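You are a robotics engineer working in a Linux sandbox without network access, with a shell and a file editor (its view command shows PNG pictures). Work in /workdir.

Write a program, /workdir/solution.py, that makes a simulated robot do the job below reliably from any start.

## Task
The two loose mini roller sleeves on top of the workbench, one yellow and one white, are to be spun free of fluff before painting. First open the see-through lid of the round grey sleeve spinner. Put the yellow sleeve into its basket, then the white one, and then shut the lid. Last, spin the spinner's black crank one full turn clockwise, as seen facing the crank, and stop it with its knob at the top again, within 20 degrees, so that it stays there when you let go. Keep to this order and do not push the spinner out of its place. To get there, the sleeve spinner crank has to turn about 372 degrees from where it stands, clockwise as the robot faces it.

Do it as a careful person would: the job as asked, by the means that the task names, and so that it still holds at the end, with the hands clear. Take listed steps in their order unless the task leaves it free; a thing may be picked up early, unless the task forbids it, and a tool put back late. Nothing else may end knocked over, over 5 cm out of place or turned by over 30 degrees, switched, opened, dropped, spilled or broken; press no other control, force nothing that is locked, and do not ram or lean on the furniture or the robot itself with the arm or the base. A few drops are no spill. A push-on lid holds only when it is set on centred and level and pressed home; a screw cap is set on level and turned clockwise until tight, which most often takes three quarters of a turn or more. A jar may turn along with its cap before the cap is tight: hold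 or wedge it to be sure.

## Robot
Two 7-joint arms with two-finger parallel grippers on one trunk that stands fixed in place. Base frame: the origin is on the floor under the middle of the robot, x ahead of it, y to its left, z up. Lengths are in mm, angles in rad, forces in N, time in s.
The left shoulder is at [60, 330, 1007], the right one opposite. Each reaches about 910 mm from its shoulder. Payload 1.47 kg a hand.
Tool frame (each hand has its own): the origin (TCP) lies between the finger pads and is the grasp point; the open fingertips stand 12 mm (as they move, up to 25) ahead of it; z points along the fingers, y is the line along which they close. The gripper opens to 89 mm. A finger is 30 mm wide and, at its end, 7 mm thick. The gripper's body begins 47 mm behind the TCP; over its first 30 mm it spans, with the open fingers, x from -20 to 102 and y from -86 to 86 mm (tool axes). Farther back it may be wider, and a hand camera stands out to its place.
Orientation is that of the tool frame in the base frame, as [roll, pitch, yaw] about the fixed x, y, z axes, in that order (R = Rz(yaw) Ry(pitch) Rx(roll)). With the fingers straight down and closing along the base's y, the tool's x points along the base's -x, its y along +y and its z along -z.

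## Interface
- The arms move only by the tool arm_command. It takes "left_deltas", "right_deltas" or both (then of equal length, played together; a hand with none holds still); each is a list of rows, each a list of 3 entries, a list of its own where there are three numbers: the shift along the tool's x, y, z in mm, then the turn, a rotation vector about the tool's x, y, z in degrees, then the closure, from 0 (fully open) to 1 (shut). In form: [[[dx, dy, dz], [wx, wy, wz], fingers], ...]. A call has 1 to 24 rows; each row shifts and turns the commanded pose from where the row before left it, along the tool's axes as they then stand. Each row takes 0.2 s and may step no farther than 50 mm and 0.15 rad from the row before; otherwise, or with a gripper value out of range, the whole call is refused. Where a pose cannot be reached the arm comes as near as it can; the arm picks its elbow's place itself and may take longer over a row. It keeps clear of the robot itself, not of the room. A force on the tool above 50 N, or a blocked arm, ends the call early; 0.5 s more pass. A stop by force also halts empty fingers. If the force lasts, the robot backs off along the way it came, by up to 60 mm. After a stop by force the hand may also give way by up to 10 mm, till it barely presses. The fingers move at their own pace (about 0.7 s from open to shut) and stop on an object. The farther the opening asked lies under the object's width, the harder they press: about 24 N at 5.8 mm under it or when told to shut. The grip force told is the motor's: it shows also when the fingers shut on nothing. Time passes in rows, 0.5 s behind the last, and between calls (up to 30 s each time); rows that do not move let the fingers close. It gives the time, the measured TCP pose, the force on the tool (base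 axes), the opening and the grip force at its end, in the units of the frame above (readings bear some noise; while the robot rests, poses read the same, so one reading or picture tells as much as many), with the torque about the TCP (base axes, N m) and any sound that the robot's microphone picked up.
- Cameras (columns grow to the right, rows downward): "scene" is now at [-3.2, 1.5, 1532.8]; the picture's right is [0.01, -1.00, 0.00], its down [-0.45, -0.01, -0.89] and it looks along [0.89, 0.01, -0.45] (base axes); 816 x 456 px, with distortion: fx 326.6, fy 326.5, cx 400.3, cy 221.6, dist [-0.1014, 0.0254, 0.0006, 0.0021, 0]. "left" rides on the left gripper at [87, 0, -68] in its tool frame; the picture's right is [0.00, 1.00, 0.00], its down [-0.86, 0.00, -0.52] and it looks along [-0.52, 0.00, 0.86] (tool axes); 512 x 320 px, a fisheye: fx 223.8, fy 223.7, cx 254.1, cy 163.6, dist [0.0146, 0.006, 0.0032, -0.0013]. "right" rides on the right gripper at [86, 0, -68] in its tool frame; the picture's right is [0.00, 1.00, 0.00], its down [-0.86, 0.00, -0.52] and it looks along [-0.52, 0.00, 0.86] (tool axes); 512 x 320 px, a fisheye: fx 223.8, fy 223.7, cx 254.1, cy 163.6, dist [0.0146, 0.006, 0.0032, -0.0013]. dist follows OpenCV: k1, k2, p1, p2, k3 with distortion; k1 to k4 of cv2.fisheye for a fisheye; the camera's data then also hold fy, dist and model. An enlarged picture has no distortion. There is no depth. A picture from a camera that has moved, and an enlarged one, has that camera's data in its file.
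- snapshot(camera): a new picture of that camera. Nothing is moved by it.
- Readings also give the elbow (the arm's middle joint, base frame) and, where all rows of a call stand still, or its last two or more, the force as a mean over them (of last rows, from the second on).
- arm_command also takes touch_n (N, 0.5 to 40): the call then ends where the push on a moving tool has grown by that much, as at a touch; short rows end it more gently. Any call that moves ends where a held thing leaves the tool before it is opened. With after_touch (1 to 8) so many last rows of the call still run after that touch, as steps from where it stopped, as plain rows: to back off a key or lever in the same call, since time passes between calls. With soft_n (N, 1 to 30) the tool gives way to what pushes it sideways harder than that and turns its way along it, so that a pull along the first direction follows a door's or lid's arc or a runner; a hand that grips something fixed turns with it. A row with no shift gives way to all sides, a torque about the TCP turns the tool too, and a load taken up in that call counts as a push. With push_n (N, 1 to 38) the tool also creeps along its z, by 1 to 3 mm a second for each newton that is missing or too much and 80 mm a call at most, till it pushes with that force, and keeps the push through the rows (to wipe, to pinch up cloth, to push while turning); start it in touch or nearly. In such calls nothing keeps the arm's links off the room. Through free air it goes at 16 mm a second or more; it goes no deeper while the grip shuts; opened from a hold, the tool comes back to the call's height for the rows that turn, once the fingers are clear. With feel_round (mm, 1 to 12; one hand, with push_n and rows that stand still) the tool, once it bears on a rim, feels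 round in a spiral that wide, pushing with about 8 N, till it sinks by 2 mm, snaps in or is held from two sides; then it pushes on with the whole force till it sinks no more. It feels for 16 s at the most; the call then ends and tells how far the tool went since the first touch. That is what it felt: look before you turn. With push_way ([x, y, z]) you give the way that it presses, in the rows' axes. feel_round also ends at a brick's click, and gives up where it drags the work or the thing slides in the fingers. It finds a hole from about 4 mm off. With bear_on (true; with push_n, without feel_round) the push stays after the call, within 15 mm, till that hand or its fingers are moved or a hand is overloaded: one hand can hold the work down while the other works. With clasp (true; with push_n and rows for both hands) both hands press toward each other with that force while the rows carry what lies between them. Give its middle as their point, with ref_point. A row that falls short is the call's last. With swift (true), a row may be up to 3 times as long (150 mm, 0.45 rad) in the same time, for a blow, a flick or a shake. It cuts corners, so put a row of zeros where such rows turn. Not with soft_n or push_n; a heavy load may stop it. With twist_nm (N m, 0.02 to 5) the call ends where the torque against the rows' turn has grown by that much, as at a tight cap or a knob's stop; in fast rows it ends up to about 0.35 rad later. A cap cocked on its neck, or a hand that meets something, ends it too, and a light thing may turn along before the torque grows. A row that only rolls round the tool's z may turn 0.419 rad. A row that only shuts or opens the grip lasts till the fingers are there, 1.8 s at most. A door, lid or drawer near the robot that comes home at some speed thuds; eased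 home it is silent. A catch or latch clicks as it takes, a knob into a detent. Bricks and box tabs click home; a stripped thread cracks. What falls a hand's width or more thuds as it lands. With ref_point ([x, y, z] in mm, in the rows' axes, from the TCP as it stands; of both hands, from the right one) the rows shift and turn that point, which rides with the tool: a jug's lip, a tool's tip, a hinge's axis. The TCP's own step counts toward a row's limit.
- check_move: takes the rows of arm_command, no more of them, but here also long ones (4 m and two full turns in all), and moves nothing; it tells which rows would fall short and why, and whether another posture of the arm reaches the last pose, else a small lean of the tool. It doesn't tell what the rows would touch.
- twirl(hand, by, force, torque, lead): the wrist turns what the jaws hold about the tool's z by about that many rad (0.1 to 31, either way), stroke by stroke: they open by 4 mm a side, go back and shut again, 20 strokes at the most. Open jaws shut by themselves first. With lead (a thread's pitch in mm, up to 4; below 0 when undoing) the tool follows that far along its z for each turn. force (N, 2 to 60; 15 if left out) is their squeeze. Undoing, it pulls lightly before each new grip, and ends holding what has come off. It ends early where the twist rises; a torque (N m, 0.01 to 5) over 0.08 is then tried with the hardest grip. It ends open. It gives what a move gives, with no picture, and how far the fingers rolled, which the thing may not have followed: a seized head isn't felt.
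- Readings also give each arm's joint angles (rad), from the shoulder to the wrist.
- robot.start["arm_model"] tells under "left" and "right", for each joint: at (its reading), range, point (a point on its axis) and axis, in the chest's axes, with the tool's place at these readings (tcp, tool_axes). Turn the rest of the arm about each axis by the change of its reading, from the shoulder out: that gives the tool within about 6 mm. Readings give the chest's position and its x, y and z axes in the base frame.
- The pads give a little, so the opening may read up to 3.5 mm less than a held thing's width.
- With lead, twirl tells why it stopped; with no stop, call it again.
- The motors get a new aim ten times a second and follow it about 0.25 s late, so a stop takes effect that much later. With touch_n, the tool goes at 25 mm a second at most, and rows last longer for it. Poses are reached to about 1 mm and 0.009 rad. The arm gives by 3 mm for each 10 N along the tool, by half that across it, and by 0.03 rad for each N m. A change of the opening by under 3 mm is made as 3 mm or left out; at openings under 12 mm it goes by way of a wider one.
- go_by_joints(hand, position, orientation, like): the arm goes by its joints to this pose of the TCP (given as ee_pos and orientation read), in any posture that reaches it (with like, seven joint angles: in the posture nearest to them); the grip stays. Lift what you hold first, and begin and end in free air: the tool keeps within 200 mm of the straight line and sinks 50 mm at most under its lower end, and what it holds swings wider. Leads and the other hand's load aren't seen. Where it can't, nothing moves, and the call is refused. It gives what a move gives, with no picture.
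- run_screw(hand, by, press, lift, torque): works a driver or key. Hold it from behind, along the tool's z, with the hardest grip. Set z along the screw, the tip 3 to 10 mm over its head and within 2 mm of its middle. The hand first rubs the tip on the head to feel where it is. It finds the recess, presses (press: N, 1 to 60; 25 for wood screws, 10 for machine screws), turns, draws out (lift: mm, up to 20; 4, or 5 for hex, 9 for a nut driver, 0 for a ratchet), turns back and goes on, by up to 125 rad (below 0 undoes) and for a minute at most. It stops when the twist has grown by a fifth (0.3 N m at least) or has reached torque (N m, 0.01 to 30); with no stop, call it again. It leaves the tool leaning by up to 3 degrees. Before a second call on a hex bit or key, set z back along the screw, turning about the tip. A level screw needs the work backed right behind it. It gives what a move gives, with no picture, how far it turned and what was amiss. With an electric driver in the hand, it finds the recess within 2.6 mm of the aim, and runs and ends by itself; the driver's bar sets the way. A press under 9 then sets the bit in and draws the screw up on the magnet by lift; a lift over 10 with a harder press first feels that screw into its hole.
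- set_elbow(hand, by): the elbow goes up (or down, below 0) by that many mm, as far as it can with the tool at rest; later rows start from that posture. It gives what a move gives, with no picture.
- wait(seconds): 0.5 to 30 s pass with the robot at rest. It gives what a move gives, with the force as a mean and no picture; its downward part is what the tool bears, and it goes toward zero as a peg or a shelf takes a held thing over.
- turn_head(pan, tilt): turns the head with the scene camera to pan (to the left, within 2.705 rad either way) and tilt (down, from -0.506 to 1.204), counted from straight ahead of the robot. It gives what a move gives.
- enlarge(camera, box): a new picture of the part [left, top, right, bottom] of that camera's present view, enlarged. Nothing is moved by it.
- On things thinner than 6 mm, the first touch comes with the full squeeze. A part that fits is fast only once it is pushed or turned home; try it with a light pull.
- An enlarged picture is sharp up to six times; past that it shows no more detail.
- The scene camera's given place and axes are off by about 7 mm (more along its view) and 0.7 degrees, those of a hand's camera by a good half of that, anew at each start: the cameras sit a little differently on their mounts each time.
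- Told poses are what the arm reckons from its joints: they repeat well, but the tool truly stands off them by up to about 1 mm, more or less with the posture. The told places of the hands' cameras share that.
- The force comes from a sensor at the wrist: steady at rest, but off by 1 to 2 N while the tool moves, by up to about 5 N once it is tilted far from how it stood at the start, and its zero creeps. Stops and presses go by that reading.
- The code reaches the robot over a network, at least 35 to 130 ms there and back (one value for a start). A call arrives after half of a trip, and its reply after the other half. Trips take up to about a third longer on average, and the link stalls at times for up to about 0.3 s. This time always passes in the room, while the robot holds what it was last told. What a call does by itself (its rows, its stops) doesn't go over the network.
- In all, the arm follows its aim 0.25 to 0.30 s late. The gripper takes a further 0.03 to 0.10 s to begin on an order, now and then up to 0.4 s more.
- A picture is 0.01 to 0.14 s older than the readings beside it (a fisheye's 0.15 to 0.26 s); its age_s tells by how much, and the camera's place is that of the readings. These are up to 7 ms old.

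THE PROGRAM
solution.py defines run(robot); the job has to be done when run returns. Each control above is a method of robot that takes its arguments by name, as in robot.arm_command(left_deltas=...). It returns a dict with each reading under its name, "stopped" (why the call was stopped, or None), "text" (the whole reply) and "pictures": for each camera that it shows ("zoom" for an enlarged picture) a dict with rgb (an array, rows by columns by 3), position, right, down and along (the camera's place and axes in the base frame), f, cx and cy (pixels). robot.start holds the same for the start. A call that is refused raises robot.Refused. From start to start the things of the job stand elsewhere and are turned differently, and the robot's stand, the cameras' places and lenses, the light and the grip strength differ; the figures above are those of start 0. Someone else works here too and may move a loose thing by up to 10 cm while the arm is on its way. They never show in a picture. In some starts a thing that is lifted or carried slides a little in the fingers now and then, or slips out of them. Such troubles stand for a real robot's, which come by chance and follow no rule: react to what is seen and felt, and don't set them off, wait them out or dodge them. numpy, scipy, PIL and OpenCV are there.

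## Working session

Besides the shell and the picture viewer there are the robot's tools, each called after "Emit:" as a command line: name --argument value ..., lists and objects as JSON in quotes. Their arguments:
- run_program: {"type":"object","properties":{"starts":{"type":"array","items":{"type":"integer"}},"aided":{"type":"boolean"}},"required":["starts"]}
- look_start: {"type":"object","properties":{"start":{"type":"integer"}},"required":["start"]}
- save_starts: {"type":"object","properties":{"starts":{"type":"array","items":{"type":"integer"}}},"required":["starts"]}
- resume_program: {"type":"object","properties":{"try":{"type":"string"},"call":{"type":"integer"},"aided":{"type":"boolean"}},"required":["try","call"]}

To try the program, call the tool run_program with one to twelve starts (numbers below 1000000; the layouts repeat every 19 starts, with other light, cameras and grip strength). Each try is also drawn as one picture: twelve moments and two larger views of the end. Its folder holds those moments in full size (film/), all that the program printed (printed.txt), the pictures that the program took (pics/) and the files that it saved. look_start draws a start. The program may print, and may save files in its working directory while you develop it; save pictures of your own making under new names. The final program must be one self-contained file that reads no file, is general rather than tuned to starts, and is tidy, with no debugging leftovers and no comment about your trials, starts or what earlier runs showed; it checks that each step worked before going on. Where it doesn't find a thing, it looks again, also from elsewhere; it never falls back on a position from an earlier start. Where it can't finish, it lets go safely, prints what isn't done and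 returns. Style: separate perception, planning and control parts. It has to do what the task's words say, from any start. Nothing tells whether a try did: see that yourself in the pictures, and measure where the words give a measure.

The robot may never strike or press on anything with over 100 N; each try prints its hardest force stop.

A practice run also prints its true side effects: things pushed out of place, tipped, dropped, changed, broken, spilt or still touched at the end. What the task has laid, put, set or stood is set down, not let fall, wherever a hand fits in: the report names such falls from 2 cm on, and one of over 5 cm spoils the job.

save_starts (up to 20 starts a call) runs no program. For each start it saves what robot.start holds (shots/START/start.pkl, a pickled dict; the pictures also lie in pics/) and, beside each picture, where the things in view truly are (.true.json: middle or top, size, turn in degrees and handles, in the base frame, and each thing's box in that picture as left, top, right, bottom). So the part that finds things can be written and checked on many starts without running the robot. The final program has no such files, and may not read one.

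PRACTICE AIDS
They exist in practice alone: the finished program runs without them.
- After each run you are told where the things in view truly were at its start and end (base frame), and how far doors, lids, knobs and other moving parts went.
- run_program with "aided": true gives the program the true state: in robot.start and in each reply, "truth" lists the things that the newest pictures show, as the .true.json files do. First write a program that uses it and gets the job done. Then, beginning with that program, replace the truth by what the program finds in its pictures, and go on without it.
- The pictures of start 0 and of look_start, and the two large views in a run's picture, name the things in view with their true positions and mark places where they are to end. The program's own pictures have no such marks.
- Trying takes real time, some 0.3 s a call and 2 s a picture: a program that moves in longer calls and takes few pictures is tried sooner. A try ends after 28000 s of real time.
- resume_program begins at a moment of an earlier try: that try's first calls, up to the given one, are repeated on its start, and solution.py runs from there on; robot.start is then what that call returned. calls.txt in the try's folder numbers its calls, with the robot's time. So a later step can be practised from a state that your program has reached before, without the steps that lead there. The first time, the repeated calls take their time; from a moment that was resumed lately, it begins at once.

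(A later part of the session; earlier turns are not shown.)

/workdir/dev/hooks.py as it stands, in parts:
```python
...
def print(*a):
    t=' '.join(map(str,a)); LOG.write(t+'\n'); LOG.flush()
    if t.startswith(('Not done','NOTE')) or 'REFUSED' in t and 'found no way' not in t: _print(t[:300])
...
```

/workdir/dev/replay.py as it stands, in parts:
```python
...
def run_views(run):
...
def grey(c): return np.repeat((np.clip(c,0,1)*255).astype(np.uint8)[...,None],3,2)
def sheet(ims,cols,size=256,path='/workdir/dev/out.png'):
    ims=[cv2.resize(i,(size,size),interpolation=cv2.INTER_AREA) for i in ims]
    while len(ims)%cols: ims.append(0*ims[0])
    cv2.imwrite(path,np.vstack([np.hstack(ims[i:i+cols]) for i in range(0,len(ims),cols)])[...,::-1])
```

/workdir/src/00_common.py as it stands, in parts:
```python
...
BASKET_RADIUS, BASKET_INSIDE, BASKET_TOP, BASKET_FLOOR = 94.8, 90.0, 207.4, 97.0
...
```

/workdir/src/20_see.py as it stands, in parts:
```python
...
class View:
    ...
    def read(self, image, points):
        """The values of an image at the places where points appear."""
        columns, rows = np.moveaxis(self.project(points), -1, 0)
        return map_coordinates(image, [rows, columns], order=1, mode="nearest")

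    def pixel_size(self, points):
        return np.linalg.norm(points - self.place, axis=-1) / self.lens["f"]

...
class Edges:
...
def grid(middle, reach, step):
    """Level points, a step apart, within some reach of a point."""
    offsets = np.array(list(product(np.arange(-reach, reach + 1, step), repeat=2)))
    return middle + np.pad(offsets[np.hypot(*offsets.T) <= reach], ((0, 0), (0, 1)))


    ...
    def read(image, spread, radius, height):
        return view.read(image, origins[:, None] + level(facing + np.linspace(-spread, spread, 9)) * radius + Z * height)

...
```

```bash
cd /workdir && cat src/30_plan.py | tail -n +331; ls dev runs; cat dev/b2.py dev/replay.py dev/build.sh dev/scen.sh dev/scen_dropin.py dev/hooks.py
```

```text
        if advance(now, goal)[1]:
            return [goal]
        trees, ways = ([[now]], [[goal]]), []
        for index in range(1500):
            growing, other = trees[index % 2], trees[1 - index % 2]
            spread = self.random.uniform(0.1, 0.4 + min(index / 500, 0.6))
            target = now + self.random.uniform() * (goal - now) + self.random.normal(0, spread, 7)
            grow(growing, np.clip(target, chain.low + 0.2, chain.high - 0.2))
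            if grow(other, growing[-1][-1]):
                ways.append(straighten(trees[0][-1] + trees[1][-1][-2::-1]))
                if len(ways) > 5:
                    break
        if not ways:
            raise Trouble(f"no free way was found for the {side} arm")
        return min(ways, key=lambda way: np.linalg.norm(np.diff([now, *way], axis=0), axis=1).sum())


# ======================================================================================================
# Planning: paths of the tool
# ======================================================================================================

def at_fingertips(tips, axes, opening):
    """The waypoint that puts the middle between the fingertips at a point."""
    return Waypoint(tips - axes[:, 2] * fingertip_reach(opening), axes, opening)


def backed_off(waypoint, distance, opening=None):
    return Waypoint(waypoint.place - waypoint.axes[:, 2] * distance, waypoint.axes, opening or waypoint.opening)


def between(a, b, share):
    return Waypoint(a.place + share * (b.place - a.place), a.axes @ turn(turn_between(a.axes, b.axes), share),
                    a.opening + share * (b.opening - a.opening))


def look_options(room, target, distance, heading, elevation, roll=0.0):
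    """Poses from which a hand camera sees a target above its fingers, as nearly as can be from the given angles."""
    options = []
    for offsets in np.radians(list(product(range(-60, 61, 15), (-15, 0, 15, 30), (-20, 0, 20)))):
        toward, down, rolled = np.array([heading, elevation, roll]) + offsets
        along = level(toward) * cos(down) - Z * sin(down)
        axes = axes_from(along, level(toward) * sin(down) + Z * cos(down)) @ turn(Z, rolled) @ turn(Y, CAMERA_PITCH)
        path = [Waypoint(target - along * distance - axes @ CAMERA_PLACE, axes, FULL_OPENING)]
        if room.hand_gap(path) > 45:
            options.append(Option(1.5 * np.linalg.norm(offsets), path))
    return options


TAB_FORK, TAB_CLEAR = 20.0, 46.0


def lid_waypoint(spinner, slants, lid):
    """The tab lies loosely between the pads.

    The fingers point along the hinge, but slanted toward the drum by the two angles when shut and when open.
    """
    slant = np.interp(lid, [0, LID_OPEN], slants)
    axes = axes_from([cos(slant), -sin(slant), 0], Y + X * sin(slant))
    tips = np.array([6 * cos(slant), BAND_RADIUS + 5 + FINGER_HALF_WIDTH * cos(slant), HINGE[2]])
    return at_fingertips(spinner.to_base(swing_with_lid(tips, lid)), spinner.axes @ turn(X, lid) @ axes, TAB_FORK)


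def lid_at(spinner, waypoint):
    """The angle of a lid whose tab lies between the pads."""
    _, left, up = spinner.to_own(waypoint.place) - HINGE
    return np.arctan2(up, left)


def lid_path(spinner, slants, goal):
    """Stand-off, the arc from the lid's angle to the goal, and a stand-off again."""
    arc = [lid_waypoint(spinner, slants, lid) for lid in np.linspace(spinner.lid, goal, 11)]
    return [backed_off(arc[0], 75, TAB_CLEAR), *arc, backed_off(arc[-1], 75, TAB_CLEAR)]


def lid_options(room, goal):
    options = []
    for slants in np.radians(list(product((0, 8, 20, 35, 50, 65), (0, 8, 20, 35)))):
        path = lid_path(room.spinner, slants, goal)
        if replace(room, with_lid=False).hand_gap(path) > 2:
            options.append(Option(0.6 * np.abs(slants - radians(8)).sum(), path, slants))
    return options


KNOB_PLAY, KNOB_CLEAR, KNOB_INSERTION = 3.0, 22.0, 32.0
KNOB_SKIN = np.array([[x, KNOB_RADIUS * cos(a), KNOB_RADIUS * sin(a)]
                      for x in np.arange(KNOB_END, KNOB_ROOT, 1.5) for a in np.arange(24) * pi / 12])
Fork = namedtuple("Fork", "dip swerve sway lag")


def crank_waypoint(spinner, fork, crank, play=KNOB_PLAY):
    """The knob lies loosely between the pads.

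    The knob is fixed to the crank, so it would roll out of a firm grip. The hand rolls along with the crank
    instead, within the fork's lag, so that a pad always faces the knob's way; near the bench it stays level.
    """
    from_bottom = crank - pi
    roll = from_bottom - fork.lag * np.tanh(from_bottom / fork.lag)
    along = level(fork.swerve - fork.sway * sin(crank)) * cos(fork.dip) - Z * sin(fork.dip)
    axes = axes_from(along, Z) @ turn(Z, roll)
    tips = knob_place(crank, KNOB_END + KNOB_INSERTION)
    skin = (KNOB_SKIN + knob_place(crank, 0) - tips) @ axes
    for depth in range(0, -20, -1):
        held = skin[skin[:, 2] < depth, :2]
        low, high = held.min(0), held.max(0)
        middle, opening = np.r_[(low + high) / 2, depth], high[1] - low[1] + 2 * play
        foremost = tips[0] + axes[0] @ middle + np.abs(axes[0, :2]) @ [FINGER_HALF_WIDTH, opening / 2 + 7]
        if foremost < CRANK_FRONT - 3:
            break
    tips = tips + axes @ middle
    lowest = tips[2] - FINGER_HALF_WIDTH * abs(axes[2, 0]) - (opening / 2 + 7) * abs(axes[2, 1])
    if lowest < 6:
        tips = tips + axes[:, 0] * (6 - lowest) / axes[2, 0]
    return at_fingertips(spinner.to_base(tips), spinner.axes @ axes, opening)


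def crank_at(spinner, waypoint):
    """The angle of a crank whose knob lies between the fingertips."""
    tips = waypoint.place + waypoint.axes[:, 2] * (fingertip_reach(waypoint.opening) - KNOB_INSERTION / 2)
    _, left, up = spinner.to_own(tips) - CRANK_AXIS
    return np.arctan2(-left, up)


def crank_path(spinner, fork, begin, end):
    """Stand-off, a stroke of the crank, and a stand-off again."""
    count = ceil(abs(end - begin) / radians(19)) + 1
    arc = [crank_waypoint(spinner, fork, crank) for crank in np.linspace(begin, end, max(count, 2))]
    first, last = (backed_off(w, 85, w.opening + KNOB_CLEAR) for w in (arc[0], arc[-1]))
    return [first, *arc, last]


def knob_overlap(spinner, waypoint, way):
    """How far the finger that pushes the knob along a way, given in the spinner's frame, lies along the knob."""
    across = spinner.axes.T @ waypoint.axes[:, 1]
    tips = spinner.to_own(waypoint.place + waypoint.axes[:, 2] * fingertip_reach(waypoint.opening))
    return tips[0] - np.sign(across @ way) * across[0] * waypoint.opening / 2 - KNOB_END


def crank_options(room, begin, end):
    options = []
    for angles in product((26, 34, 42), (0, -12, 12, -24, 24, -34, 34, -42, 42, -50, 50), (0, 12, 20), (30, 42)):
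        fork = Fork(*np.radians(angles))
        path = crank_path(room.spinner, fork, begin, end)
        overlap = np.inf
        for waypoint, crank in zip(path[1:-1], np.linspace(begin, end, len(path) - 2)):
            way = np.sign(end - begin) * np.array([0, -cos(crank), -sin(crank)])
            if way[2] > -0.4:
                overlap = min(overlap, knob_overlap(room.spinner, waypoint, way))
            else:
                overlap = min(overlap, knob_overlap(room.spinner, waypoint, -way) + 8)
        if overlap > 0 and replace(room, with_knob=False).hand_gap(path) > 3:
            options.append(Option((max(24 - overlap, 0) / 14) ** 2 + fork.lag + fork.sway - radians(30), path, fork))
    return options


SLEEVE_WIDTH, SLEEVE_CLEAR, SLEEVE_RELEASE = 2 * SLEEVE_RADIUS, 70.0, 47.0
GRIP_DEPTH, GRIP_PAST_AXIS = 30.0, 6.0
BASKET_TILTS, BENCH_TILTS = np.radians([10, 20, 25, 30, 35, 40, 45]), np.radians([-50, 20, 35, 45, 55, 65, 75])
Grasp = namedtuple("Grasp", "sleeve tilt ahead opening lift")


def held_sleeve(tilt):
    """A sleeve in the tool frame, held at one end and at an angle to the fingers; its axis points to that end."""
    axis, ahead = X * sin(tilt) - Z * cos(tilt), X * cos(tilt) + Z * sin(tilt)
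    tips = Z * fingertip_reach(SLEEVE_WIDTH)
    return Sleeve(tips - ahead * GRIP_PAST_AXIS * np.sign(tilt) - axis * (SLEEVE_HALF - GRIP_DEPTH), axis)


def holding(load, centre, axis, ahead, opening=SLEEVE_WIDTH):
    """The waypoint that gives a held sleeve a centre and an axis, with the hand's camera to the side ahead."""
    axes = axes_from(axis, ahead) @ axes_from(load.axis, X + Z * 0.5).T
    return Waypoint(centre - axes @ load.centre, axes, opening)


def pick_path(grasp):
    """Two stand-offs, the fingers round the sleeve, and the lift."""
    around = holding(held_sleeve(grasp.tilt), grasp.sleeve.centre, grasp.sleeve.axis, grasp.ahead, grasp.opening)
    lifted = Waypoint(around.place + grasp.lift, around.axes, SLEEVE_WIDTH)
    return [backed_off(around, 95), backed_off(around, 45), around, lifted]


def pick_options(room, sleeve, chain, tilt):
    """Ways to take a sleeve, which is not among the room's, with the fingers at an angle to it."""
    bearing, distance = heading_of(sleeve.centre - chain.shoulder), np.hypot(*(sleeve.centre - chain.shoulder)[:2])
    lift = Z * 60 - level(bearing) * np.interp(distance, [650, 750], [0, 25])  # at arm's length it comes nearer, too
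    if sleeve.upright:
        stances = [(sleeve, level(bearing + s) * np.sign(tilt), abs(s) / 2) for s in np.radians(np.arange(-90, 91, 15))]
    else:
        stances = [(replace(sleeve, axis=end * sleeve.axis), -Z * np.sign(tilt), 0.0) for end in (-1, 1)]
    options = []
    for (stance, ahead, cost), opening in product(stances, (SLEEVE_CLEAR, 54.0)):
        grasp = Grasp(stance, tilt, ahead, opening, lift)
        path = pick_path(grasp)
        gap = min(room.hand_gap([*path, path[2]._replace(opening=SLEEVE_WIDTH)]), room.load_gap(path[3:], held_sleeve(tilt)))
        if gap > 2.5 and chain.stretch(path) < LONGEST_STRETCH:
            options.append(Option(cost + max(25 - gap, 0) / 20 + (SLEEVE_CLEAR - opening) / 50, path, grasp))
    return options


Drop = namedtuple("Drop", "foot heading lean swing short rise")
HOVER = 28.0


def place_path(load, drop):
    """High over the spot, down to a hover, standing on the spot, and away with open fingers.

    The sleeve comes swung foot first and short of its spot where the arm would not reach otherwise.
    """
    ahead = level(drop.heading)

    def standing(foot, lean, opening=SLEEVE_WIDTH):
        axis = Z * cos(lean) - ahead * sin(lean)
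        centre = foot + axis * SLEEVE_HALF + Z * SLEEVE_RADIUS * abs(sin(lean))
        return holding(load, centre, axis, ahead, opening)

    over = standing(drop.foot + Z * drop.rise - ahead * drop.short, drop.lean + drop.swing)
    hover, down = standing(drop.foot + Z * HOVER, drop.lean), standing(drop.foot, drop.lean, SLEEVE_RELEASE)
    return [over, *(between(over, hover, share) for share in (0.25, 0.5, 0.75)), hover, down,
            backed_off(down, 40), backed_off(down, 120)]


def basket_options(room, load, chain, leave_room, count):
    """Ways to stand a held sleeve in the basket; the first one goes to the far side to leave room."""
    random = np.random.default_rng(0)
    bearing = heading_of(room.spinner.origin - chain.shoulder)
    others, room = room.sleeves, replace(room, sleeves=tuple(s for s in room.sleeves if s.upright))
    options = []
    for _ in range(count):
        forward = random.uniform(20, 36) if leave_room else random.uniform(-44, 44)
        sideways = random.normal(0, 5 if leave_room else random.choice([12, 30]))
        foot = room.spinner.origin + level(bearing) * forward + level(bearing + pi / 2) * sideways + Z * BASKET_FLOOR
        swerve = random.normal(0, 0.2)
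        lean = random.choice([0, 0, radians(random.uniform(-9, 9))])
        drop = Drop(foot, bearing + swerve, lean, radians(random.choice([0, 0, 10, 20, 30])), random.uniform(0, 45),
                    DRUM_TOP - BASKET_FLOOR + 35)
        path = place_path(load, drop)
        stretch = chain.stretch(path)
        if stretch > LONGEST_STRETCH:
            continue
        gap = min(room.hand_gap(path), room.load_gap(path[:5], load))
        if gap > 4:
            elbow_room = min((rod_distance(foot + Z * SLEEVE_RADIUS, s.centre, s.axis, SLEEVE_WIDTH, SLEEVE_HALF + SLEEVE_RADIUS)
                              for s in others), default=np.inf)
            cost = (max(16 - gap, 0) / 6 + 4 * abs(lean) + 0.4 * drop.swing + 0.3 * abs(swerve)
                    + max(stretch - 615, 0) / 80 + leave_room * max(30 - forward, 0) / 15 + max(5 - elbow_room, 0) / 4)
            options.append(Option(cost, path, drop))
    return options


def relay_spots(spinner, shoulders):
    """Spots beside the spinner for setting a sleeve down to take it anew, handiest first."""
    spots = spinner.to_base([(x, y, 0) for x in range(-140, 61, 20) for y in range(220, 421, 20)])
    reach = np.linalg.norm(spots[:, None, :2] - shoulders[:, :2], axis=2)
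    awkward = np.abs(reach.min(1) - 480) + 0.5 * np.maximum(reach.max(1) - 680, 0)
    return spots[np.argsort(awkward)]


def bench_options(room, load, chain, spots):
    """Ways to stand a held sleeve on one of the spots, the earlier the better."""
    options = []
    for (rank, foot), swerve in product(enumerate(spots[:30]), np.radians([0, -20, 20, -40, 40])):
        drop = Drop(foot, heading_of(foot - chain.shoulder) + swerve, 0.0, 0.0, 0.0, 80.0)
        path = place_path(load, drop)
        if min(room.hand_gap(path), room.load_gap(path[:5], load)) > 20:
            options.append(Option(0.03 * rank + 0.5 * abs(swerve), path, drop))
    return options
dev:
b1.py
b2.py
base.py
build.sh
c1.py
c2.py
c3.py
c4.py
c5.py
c6.py
data.py
dims.py
drift.py
e1.py
e2.py
hooks.py
kin.py
l1.py
l2.py
mc.py
offline.py
out.png
replay.py
scen.sh
scen_dropin.py
show.py
stub.py
vis.py
why.py

runs:
002_start18
003_start0
004_start0
005_start0
006_start0
007_start0
008_start0
009_start0
010_start0
011_start0
012_start0
012_start13
012_start18
012_start2
013_start1
013_start10
013_start13
013_start14
013_start3
013_start7
014_start0
015_start13
015_start4
015_start5
015_start6
015_start8
016_start11
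016_start12
016_start13
016_start15
016_start9
017_start0
018_start13
018_start14
018_start16
018_start17
019_start20
019_start21
019_start22
019_start23
019_start24
019_start37
020_start17
020_start21
021_start25
021_start26
021_start27
021_start28
021_start29
021_start30
021_start31
021_start34
021_start35
021_start41
022_start1
022_start12
022_start4
022_start6
exec(open('/workdir/dev/replay.py').read())
runs=sys.argv[1:] or UNAIDED
for run in runs:
    R,sp,mk=run_views(run); out=[]
    for r in R:
        if r.zoom and 'sleeve_in_basket' in r.who:
            floor=sp.origin+Z*BASKET_FLOOR; v=with_white_as_lightness(mk(r)); o=f'{r.n}:'
            for c in COLOURS:
                for axes in (UPRIGHT,LYING):
                    fits=[fit_sleeve(v,c,g,[]) for g in likely_sleeves(v,c,grid(floor,BASKET_INSIDE-15,4),axes)]
                    o+=' %.2f'%max([m for _,m in fits],default=0)
                o+=' /' if c=='yellow' else ''
            out.append(o)
    print(run,' | '.join(out),flush=True)
# offline copies of the views of unaided runs, with the run's own calibration
exec(open('/workdir/dev/data.py').read())
import re
def run_views(run):
    R=records(run); cache=f'/workdir/runs/{run}/calib.pkl'
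    if not os.path.exists(cache):
        r0=[r for r in R if r.cam=='scene' and not r.zoom][0]
        sp,c0=search_spinner(mkview(r0),grid(np.array([0,0,880.]),1200,8))
        E=Eyes(None); V=[mkview(r) for r in R if r.zoom and 'close_view' in r.who]
        sp=E.calibrate(V,sp)
        pickle.dump((sp.origin,sp.yaw,E.mounts,E.bench_colours),open(cache,'wb'))
    o,yaw,mounts,cols=pickle.load(open(cache,'rb')); E=Eyes(None); E.mounts=mounts; E.bench_colours=cols
    return R,Spinner(o,yaw,radians(-12),LID_OPEN),(lambda r:E.corrected(mkview(r)))
UNAIDED=[os.path.basename(d) for d in sorted(glob.glob('/workdir/runs/0*')) if int(os.path.basename(d)[:3])>=17 and os.path.exists(d+'/log.json')]
def grey(c): return np.repeat((np.clip(c,0,1)*255).astype(np.uint8)[...,None],3,2)
def sheet(ims,cols,size=256,path='/workdir/dev/out.png'):
    ims=[cv2.resize(i,(size,size),interpolation=cv2.INTER_AREA) for i in ims]
    while len(ims)%cols: ims.append(0*ims[0])
    cv2.imwrite(path,np.vstack([np.hstack(ims[i:i+cols]) for i in range(0,len(ims),cols)])[...,::-1])
#!/bin/bash
# build.sh stub|dev|final
cd /workdir
join() { for f in "$@"; do cat $f; printf '\n\n'; done; }
case $1 in
 stub) join src/00_common.py dev/stub.py src/30_plan.py src/40_control.py src/50_job.py dev/hooks.py > solution.py;;
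 dev) join src/*.py dev/hooks.py > solution.py;;
 final) join src/*.py | python3 -c "import sys; sys.stdout.write(sys.stdin.read().rstrip()+'\n')" > solution.py;;
esac
python3 -c "import ast; ast.parse(open('solution.py').read())" && wc -l solution.py
#!/bin/bash
cd /workdir; dev/build.sh dev; cat dev/scen_$1.py >> solution.py

# scenario: the sleeves fall into the basket; only pictures are gathered
_stand=Job.stand
def stand(self,arm,plan):
    self.go_to_start(plan)
    arm.follow([Waypoint(arm.place+Z*15,arm.axes@turn(Y,-0.3),arm.opening)]); arm.release(60)
    arm.robot.wait(seconds=2); arm.back_off(30)
    return True
Job.stand=stand
def nib(self,arm,colour):
    self.eyes.sleeve_in_basket(arm,colour,self.spinner)
    t=self.spinner.origin+Z*BASKET_FLOOR
    for side in SIDES:
        a=self.look_from(t,330,(heading_of(t),radians(75),0.0),[side])
        if a: self.eyes.sleeve_in_basket(a,colour,self.spinner)
    self.in_basket[colour]=Sleeve(np.array([0,0,BASKET_FLOOR+18.]),X); return True
Job.note_in_basket=nib
_steps=Job.steps
Job.steps=lambda self:_steps(self)[:4]


# ---------------- development hooks
import json, time, sys
np.set_printoptions(precision=2, suppress=True, linewidth=200)
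def brief(truth):
    out=[]
    for t in truth or []:
        n=t['name'].split()[-1]
        if n=='sleeve': out.append(f"sl{[round(v) for v in t['centre']]}t{t.get('tilt')}")
        elif n=='spinner': out.append(f"sp{[round(v) for v in t['centre']]}y{t.get('yaw')}")
        elif n in('lid','crank'): out.append(f"{n}{t['now']}")
    return ' '.join(out)
import builtins
LOG=open('log.txt','w'); _print=builtins.print
def print(*a):
    t=' '.join(map(str,a)); LOG.write(t+'\n'); LOG.flush()
    if t.startswith(('Not done','NOTE')) or 'REFUSED' in t and 'found no way' not in t: _print(t[:300])
class Proxy:
    def __init__(s, robot):
        s.r=robot; s.start=robot.start; s.Refused=robot.Refused; s.n=0; s.truth=robot.start.get('truth'); s.last=robot.start; s.log=[]; s.t0=time.process_time()
    def __getattr__(s, name):
        def call(**kw):
            f=sys._getframe(1); who=[]
            while f and len(who)<6:
                who.append(f.f_code.co_name); f=f.f_back
            who='<'.join(w for w in who if w not in('<lambda>','run','_run','<module>'))
            s.n+=1
            try: o=getattr(s.r,name)(**kw)
            except s.Refused as e:
                print(s.n,name,who,'REFUSED',e); raise
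            if o.get('truth') is not None: s.truth=o['truth']
            if 'left_ee_pos' in o: s.last=o
            side=kw.get('hand') or ('left' if 'left_deltas' in kw else 'right' if 'right_deltas' in kw else None)
            line=f"{s.n} t={o.get('t')} cpu={time.process_time()-s.t0:.0f} {name} {who}"
            if name=='check_move': line+=' '+o['text'][:300].replace('\n',' ')
            elif side:
                line+=f" {side[0]} p={o[side+'_ee_pos']} F={o[side+'_contact_force']} w={o[side+'_grip_width']} q={np.array(o[side+'_joint angles'])}"
                if name=='go_by_joints': line+=f" dq={np.abs(np.array(o[side+'_joint angles'])-kw['like']).max():.2f}"
            if o.get('stopped'): line+=' STOPPED '+o['stopped']
            for k in o:
                if 'sound' in k and o[k]: line+=f' SOUND {o[k]}'
            if name in('snapshot','enlarge'):
                line+=' '+brief(o.get('truth'))
                s.log.append(dict(n=s.n,call=name,who=who,kw={k:(v if isinstance(v,str) else list(map(float,v))) for k,v in kw.items()},truth=o.get('truth'),
                    state={k:v for k,v in s.last.items() if k.startswith(('left','right','head'))}))
                json.dump(s.log,open('log.json','w'),default=lambda a:np.asarray(a).tolist())
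            LOG.write(line+'\n'); LOG.flush()
            if 'STOPPED' in line and 'as much as was asked' not in line or 'SOUND' in line: _print(line.split(' q=')[0][:150],line.split('STOPPED')[-1][:75] if 'STOPPED' in line else line.split('SOUND')[-1])
            return o
        return call
_run=run
_gts=Job.go_to_start
def gts(self,plan):
    d=plan.detail
    if isinstance(d,Drop): d=(d.foot.round(),np.degrees(d[1:4]).round(),round(d.short))
    elif isinstance(d,(Fork,np.ndarray)): d=np.degrees(d).round()
    elif d: d=(round(np.degrees(d.tilt)),d.ahead,d.opening,d.sleeve.centre,d.sleeve.axis)
    print('PLAN',plan.side,round(plan.cost,2),d,plan.joints[0],plan.joints[-2] if len(plan.joints)>1 else '')
    a=_gts(self,plan)
    print('ARRIVED dq=%.2f balls=%.0f'%(np.abs(a.joints-plan.joints[0]).max(),np.linalg.norm(a.chain.balls(a.joints)-a.chain.balls(plan.joints[0]),axis=2).max()))
    return a
Job.go_to_start=gts
DEBUG=True
def logged(cls,name,show=lambda r:r):
    f=getattr(cls,name)
    def g(self,*a,**k):
        try: r=f(self,*a,**k)
        except Trouble as e:
            print('NOTE trouble in',name,e) if 'held thing' not in str(e) else 0; raise
        print('  =',name,[x for x in a if isinstance(x,str)],show(r))
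        if name in('spinner_in_place','sleeve_ahead','sleeve_in_basket','stand','pick') and not r: print('NOTE',name,[x for x in a if isinstance(x,str)],r)
        if name=='search': print('NOTE search',a)
        return r
    setattr(cls,name,g)
for n in 'find_spinner calibrate track_spinner spinner_in_place standing_sleeve sleeve_on_bench sleeve_in_basket sleeve_ahead'.split(): logged(Eyes,n)
for n in 'survey swing_lid put_in turn_crank search stand'.split(): logged(Job,n)
logged(Job,'pick',lambda r:r and r.side)
def run(robot):
    p=Proxy(robot)
    _run(p)
    print('NOTE calls',p.n,'t',p.last.get('t'),'cpu %.0f'%(time.process_time()-p.t0))
```

```bash
cd /workdir && cat dev/data.py dev/show.py; cat > dev/b3.py <<'EOF'
exec(open('/workdir/dev/replay.py').read())
ims=[]
for run in sys.argv[1:]:
    R,sp,mk=run_views(run)
    for r in R:
        if r.zoom and 'sleeve_in_basket' in r.who:
            v=mk(r); im=np.clip(v.rgb-10,0,255).astype(np.uint8).copy()
            im=cv2.resize(im,(256,256),interpolation=cv2.INTER_AREA)
            cv2.putText(im,f'{run[9:]}#{r.n}',(2,14),0,0.5,(255,0,0),1)
            ims.append(im)
sheet(ims,6)
EOF
python3 dev/b3.py 022_start1 022_start4 022_start6 022_start12
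```

```text
import glob, json, os, sys, time, pickle
import numpy as np, cv2
np.set_printoptions(precision=2,suppress=True,linewidth=190)
for f in sorted(glob.glob('/workdir/src/[0-3]*.py')): exec(compile(open(f).read(),f,'exec'))
sys.path.insert(0,'/workdir/dev')
from vis import montage
class Rec:
    def __init__(s,e,f):
        s.__dict__.update(e); s.file=f; s.cam=e['kw']['camera']; s.zoom=e['call']=='enlarge'
    @property
    def pic(s):
        p=json.load(open(s.file[:-4]+'.json')); p['rgb']=cv2.imread(s.file)[...,::-1].copy(); return p
def true_spinner(truth,old):
    c=[t for t in truth if t['name'].endswith('crank')]; l=[t for t in truth if t['name'].endswith('spinner lid')]
    sp=old
    if c:
        c=c[0]; yaw=np.round(heading_of(c['axis'])/(pi/4))*pi/4
        sp=Spinner(np.array(c['pivot'])-turn(Z,yaw)@[-130,20,75],yaw,radians(c['now']-180),old.lid if old else 0)
    if l and sp: sp=replace(sp,lid=radians(l[0]['now']))
    return sp
def records(run):
    d=f'/workdir/runs/{run}'; L=json.load(open(d+'/log.json'))
    F=[f for f in sorted(glob.glob(d+'/pics/*.png')) if not os.path.basename(f).startswith('000')]
    R=[Rec(e,f) for e,f in zip(L,F)]; sp=None; sl=[]
    for r in R:
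        assert ('zoom' in r.file)==r.zoom,(run,r.n,r.file)
        sp=r.sp=true_spinner(r.truth or [],sp)
        r.seen=[t for t in r.truth or [] if t['name'].endswith('sleeve')]
        if len(r.seen)==2: sl=[np.array(t['centre'],float) for t in r.seen]
        elif len(r.seen)==1 and sl:
            sl=list(sl); c=np.array(r.seen[0]['centre'],float); sl[int(np.argmin([np.linalg.norm(c-x) for x in sl]))]=c
        r.sl=sl; r.run=run
    return R
RUNS=[os.path.basename(d) for d in sorted(glob.glob('/workdir/runs/01[2356]_*'))]
def arm_pose(r):
    s=r.state; return Waypoint(np.array(s[r.cam+'_ee_pos']),Rotation.from_euler('xyz',s[r.cam+'_orientation']).as_matrix(),s[r.cam+'_grip_width'])
def mkview(r): return View.of(r.cam,r.pic,() if r.cam=='scene' else hand_solids(arm_pose(r)))
def bench_pts(sp): return sp.to_base([(x,y,0) for x in range(-200,100,10) for y in list(range(-330,-170,10))+list(range(170,400,10))])
def overlay(view,solids,reach=4,scale=1,blink=False):
    im=cv2.resize(view.lens['rgb'],None,fx=scale,fy=scale,interpolation=cv2.INTER_CUBIC)
    def dot(P,c,r=1):
        for u,v in (view.project(P)+.5)*scale-.5:
            if abs(u)+abs(v)<1e4: cv2.circle(im,(int(u*16),int(v*16)),r*16,c,-1,cv2.LINE_AA,4)
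    for s in solids:
        if s.cue:
            e=Edges(view,s,solids,reach); P=e.blend@s.corners; h=e.hits()
            dot(P[h],(0,255,0)); dot(P[~h&e.found],(255,0,255)); dot(P[~e.found],(255,0,0))
    if blink:
        for b in view.blinkers: dot(trace(view,b.corners)[0]@b.corners,(0,255,255))
    return im
CAMS=['scene','left','right']
SPREAD=np.r_[30,30,30,.1,.2,.02,[4,4,8,.007,.007,.005],[3.5,3.5,4.5,.007,.007,.005]*2]
def calib(run,R=None,verbose=False):
    R=R or records(run)
    r0=[r for r in R if r.cam=='scene' and not r.zoom][0]
    sp,c0=search_spinner(mkview(r0),grid(np.array([0,0,880.]),1200,8))
    V=[[r for r in R if r.zoom and 'find_spinner' in r.who][0]]+[r for r in R if r.zoom and ('hand_view<survey' in r.who)]
    views=[mkview(r) for r in V]
    col={c:bench_colour([v for v in views if v.camera==c],sp.origin) for c in CAMS}
    views=[v.balanced(col[v.camera]) for v in views]
    pic=lambda ch:([v.remounted(ch[6+6*CAMS.index(v.camera):][:6]) for v in views],spinner_solids(changed_spinner(sp,ch)))
    ch,hits=fit_outlines(pic,SPREAD,(24,18,12,8,5,3,3)); sp=changed_spinner(sp,ch); T=r0.sp
    if verbose: print(run,(sp.origin-T.origin).round(1),np.degrees([sp.yaw-T.yaw,wrap(sp.crank-T.crank),sp.lid-T.lid]).round(1),[round(float(agreement(h)),2) for h in hits],[c.round() for c in col.values()])
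    M=dict(zip(CAMS,ch[6:].reshape(3,6)))
    return sp,(lambda r:mkview(r).remounted(M[r.cam]).balanced(col[r.cam]))
# show.py run pattern [max] : montage of the pictures whose callers match
import sys,json,glob,os,re,cv2,numpy as np
sys.path.insert(0,'/workdir/dev')
run,pat=sys.argv[1:3]
d=f'/workdir/runs/{run}'; L=json.load(open(d+'/log.json'))
F=[f for f in sorted(glob.glob(d+'/pics/*.png')) if not os.path.basename(f).startswith('000')]
S=[(e,f) for e,f in zip(L,F) if re.search(pat,f"{e['n']} {e['call']} {e['kw']['camera']} {e['who']}")]
a,b=(list(map(int,sys.argv[3].split(':'))) if len(sys.argv)>3 else (0,12))
S=S[a:b]; W,H=400,300; cols=4
out=np.zeros((H*((len(S)+cols-1)//cols),W*cols,3),np.uint8)
for i,(e,f) in enumerate(S):
    im=cv2.imread(f); k=min(W/im.shape[1],H/im.shape[0]); im=cv2.resize(im,None,fx=k,fy=k,interpolation=cv2.INTER_AREA)[:H,:W]
    cv2.putText(im,f"{e['n']} {e['kw']['camera']}",(4,16),0,0.55,(0,0,255),2)
    out[i//cols*H:][:im.shape[0],i%cols*W:][:,:im.shape[1]]=im
cv2.imwrite('/workdir/dev/out.png',out); print(len(S))
```

View /workdir/dev/out.png

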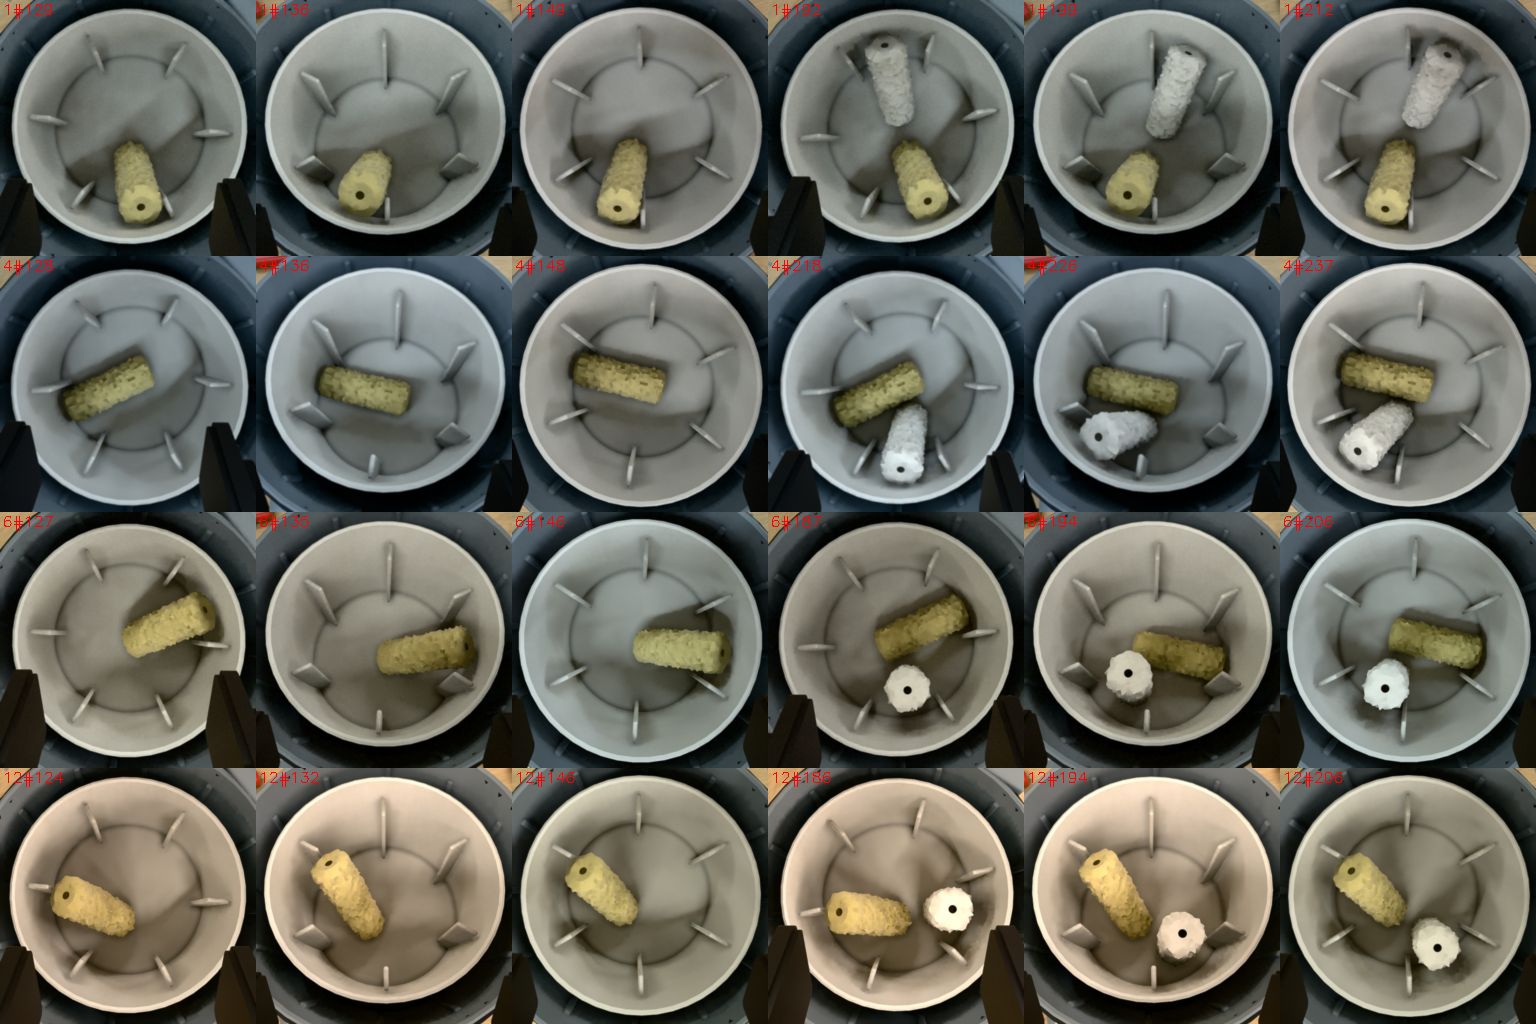

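```bash
cd /workdir && cat > dev/b4.py <<'EOF'
exec(open('/workdir/dev/replay.py').read())
from scipy.ndimage import median_filter
ims=[]
pick={'022_start1':[136,192,199],'022_start4':[226,237],'022_start6':[194],'022_start12':[146,194],'021_start34':[199],'021_start25':[171],'019_start21':[324],'018_start13':[212]}
def disc(r): r=int(round(r)); return cv2.getStructuringElement(cv2.MORPH_ELLIPSE,(2*r+1,2*r+1))
for run,ns in pick.items():
    R,sp,mk=run_views(run)
    for r in R:
        if r.n in ns and r.zoom:
            v=mk(r); floor=sp.origin+Z*BASKET_FLOOR; px=v.pixel_size(floor+Z*50); print(run,r.n,v.rgb.shape,px)
            im=np.clip(v.rgb-10,0,255).astype(np.uint8).copy()
            L=np.log(v.cues['pale']).astype(np.float32)
            c=cv2.morphologyEx(L,cv2.MORPH_CLOSE,disc(6/px))
            o1=cv2.morphologyEx(L,cv2.MORPH_OPEN,disc(2/px)); 
            top=L-cv2.morphologyEx(c,cv2.MORPH_OPEN,disc(28/px))
            d=np.abs(cv2.GaussianBlur(L,(0,0),0.8/px)-cv2.GaussianBlur(L,(0,0),2/px))
            t=cv2.medianBlur(np.uint8(np.clip(d*4000,0,255)),int(6/px)*2+1)
            hole=c-L
            ims+=[im,grey(top/0.4),grey(t/100),grey(hole/1.0)]
sheet(ims,8,192)
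EOF
python3 dev/b4.py
```

```text
022_start1 136 (512, 512, 3) 0.4993369349270479
022_start1 192 (512, 512, 3) 0.49286400192993723
022_start1 199 (512, 512, 3) 0.5023792500794558
022_start4 226 (512, 512, 3) 0.5087559169433175
022_start4 237 (512, 512, 3) 0.5003548561513835
022_start6 194 (512, 512, 3) 0.5014923643357002
022_start12 146 (512, 512, 3) 0.5015430292211097
022_start12 194 (512, 512, 3) 0.5015396160398353
021_start34 199 (512, 512, 3) 0.5024655803921314
021_start25 171 (512, 512, 3) 0.5657137354376333
019_start21 324 (512, 512, 3) 0.5741361711549096
018_start13 212 (512, 512, 3) 0.5780708263650622
```

View /workdir/dev/out.png

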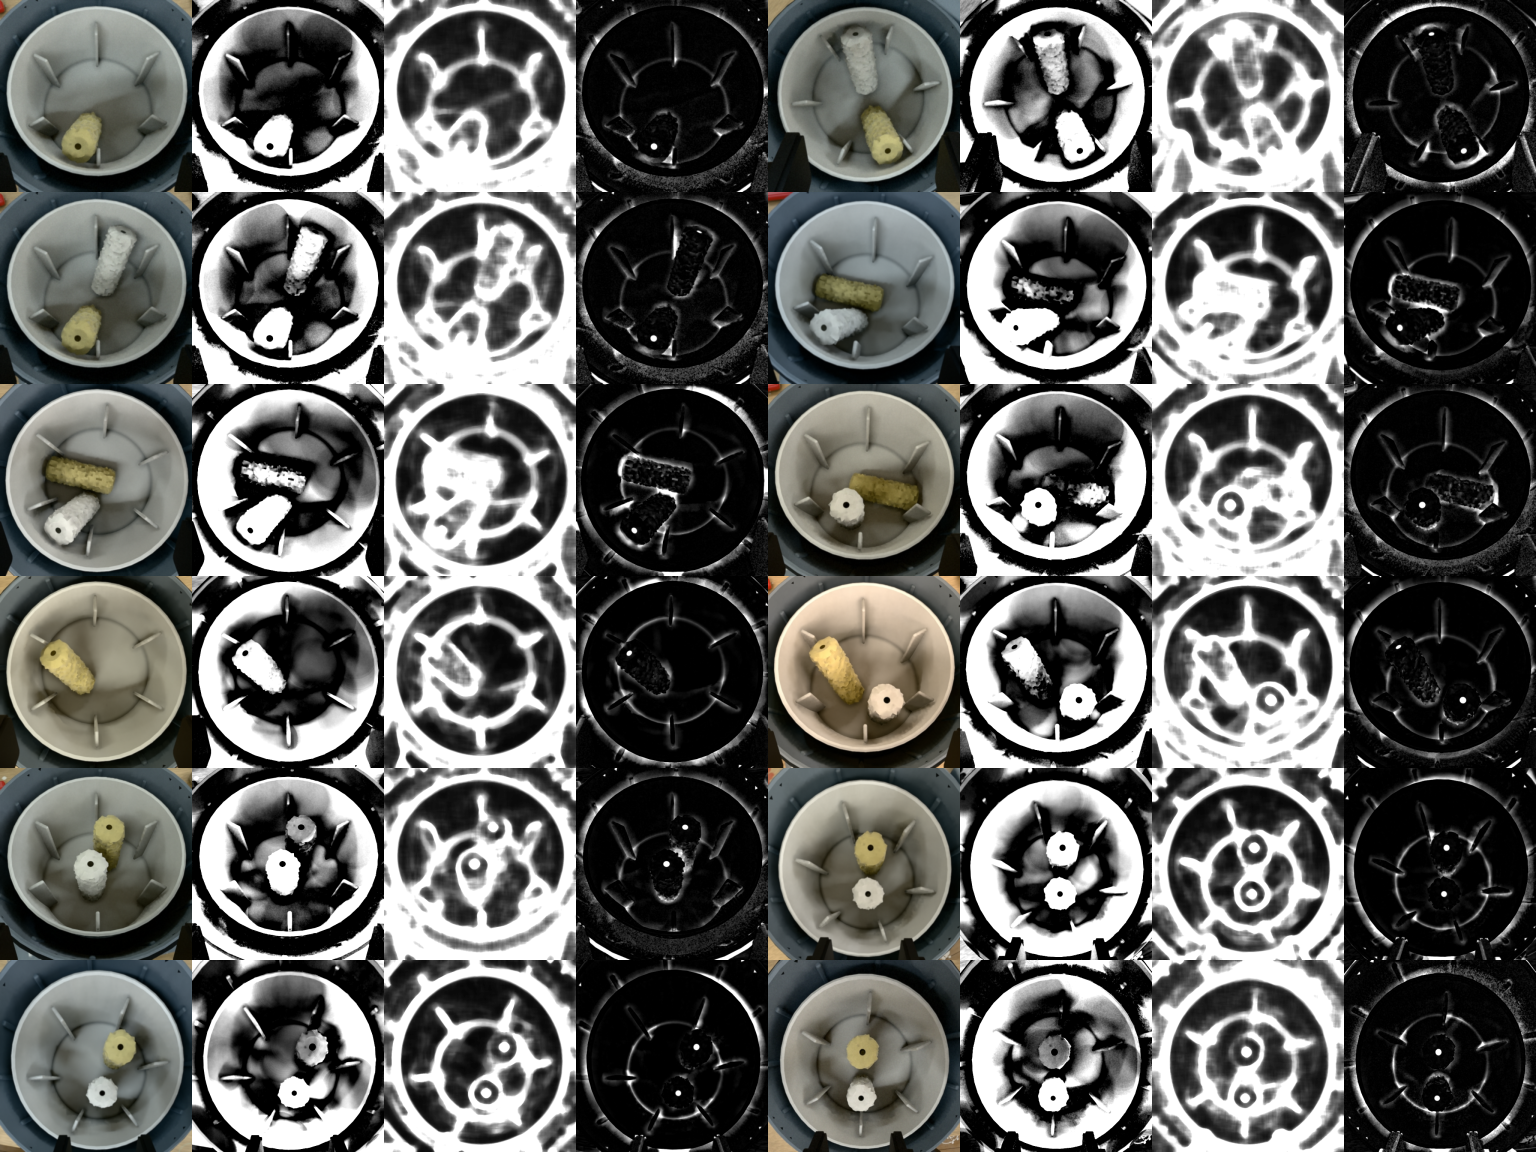

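```bash
cd /workdir && cat > dev/b4.py <<'EOF'
exec(open('/workdir/dev/replay.py').read())
ims=[]
pick={'022_start1':[136,192,199],'022_start4':[226,237],'022_start6':[194],'022_start12':[146,194],'021_start34':[199],'021_start25':[171],'019_start21':[324],'018_start13':[212]}
def disc(r): r=int(round(r)); return cv2.getStructuringElement(cv2.MORPH_ELLIPSE,(2*r+1,2*r+1))
for run,ns in pick.items():
    R,sp,mk=run_views(run)
    for r in R:
        if r.n in ns and r.zoom:
            v=mk(r); floor=sp.origin+Z*BASKET_FLOOR; px=v.pixel_size(floor+Z*50)
            im=np.clip(v.rgb-10,0,255).astype(np.uint8).copy()
            L=cv2.GaussianBlur(np.log(v.cues['pale']).astype(np.float32),(0,0),0.6/px)
            e=np.sqrt(np.maximum(cv2.cornerMinEigenVal(L,int(8/px)),1e-12))
            base=np.median(v.read(e,grid(floor,80,4))); print(run,r.n,base)
            le=np.log(e/base)
            o=cv2.morphologyEx(le,cv2.MORPH_OPEN,disc(12/px))
            ims+=[im,grey(le/2.5),grey(o/2.5),grey(v.cues['yellow'])]
sheet(ims,8,192)
EOF
python3 dev/b4.py
```

```text
022_start1 136 0.0071777767
022_start1 192 0.010986554
022_start1 199 0.011201404
022_start4 226 0.013735667
022_start4 237 0.0129157435
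022_start6 194 0.014499466
022_start12 146 0.0048215524
022_start12 194 0.011076903
021_start34 199 0.0105418265
021_start25 171 0.009031027
019_start21 324 0.008190441
018_start13 212 0.01226685
```

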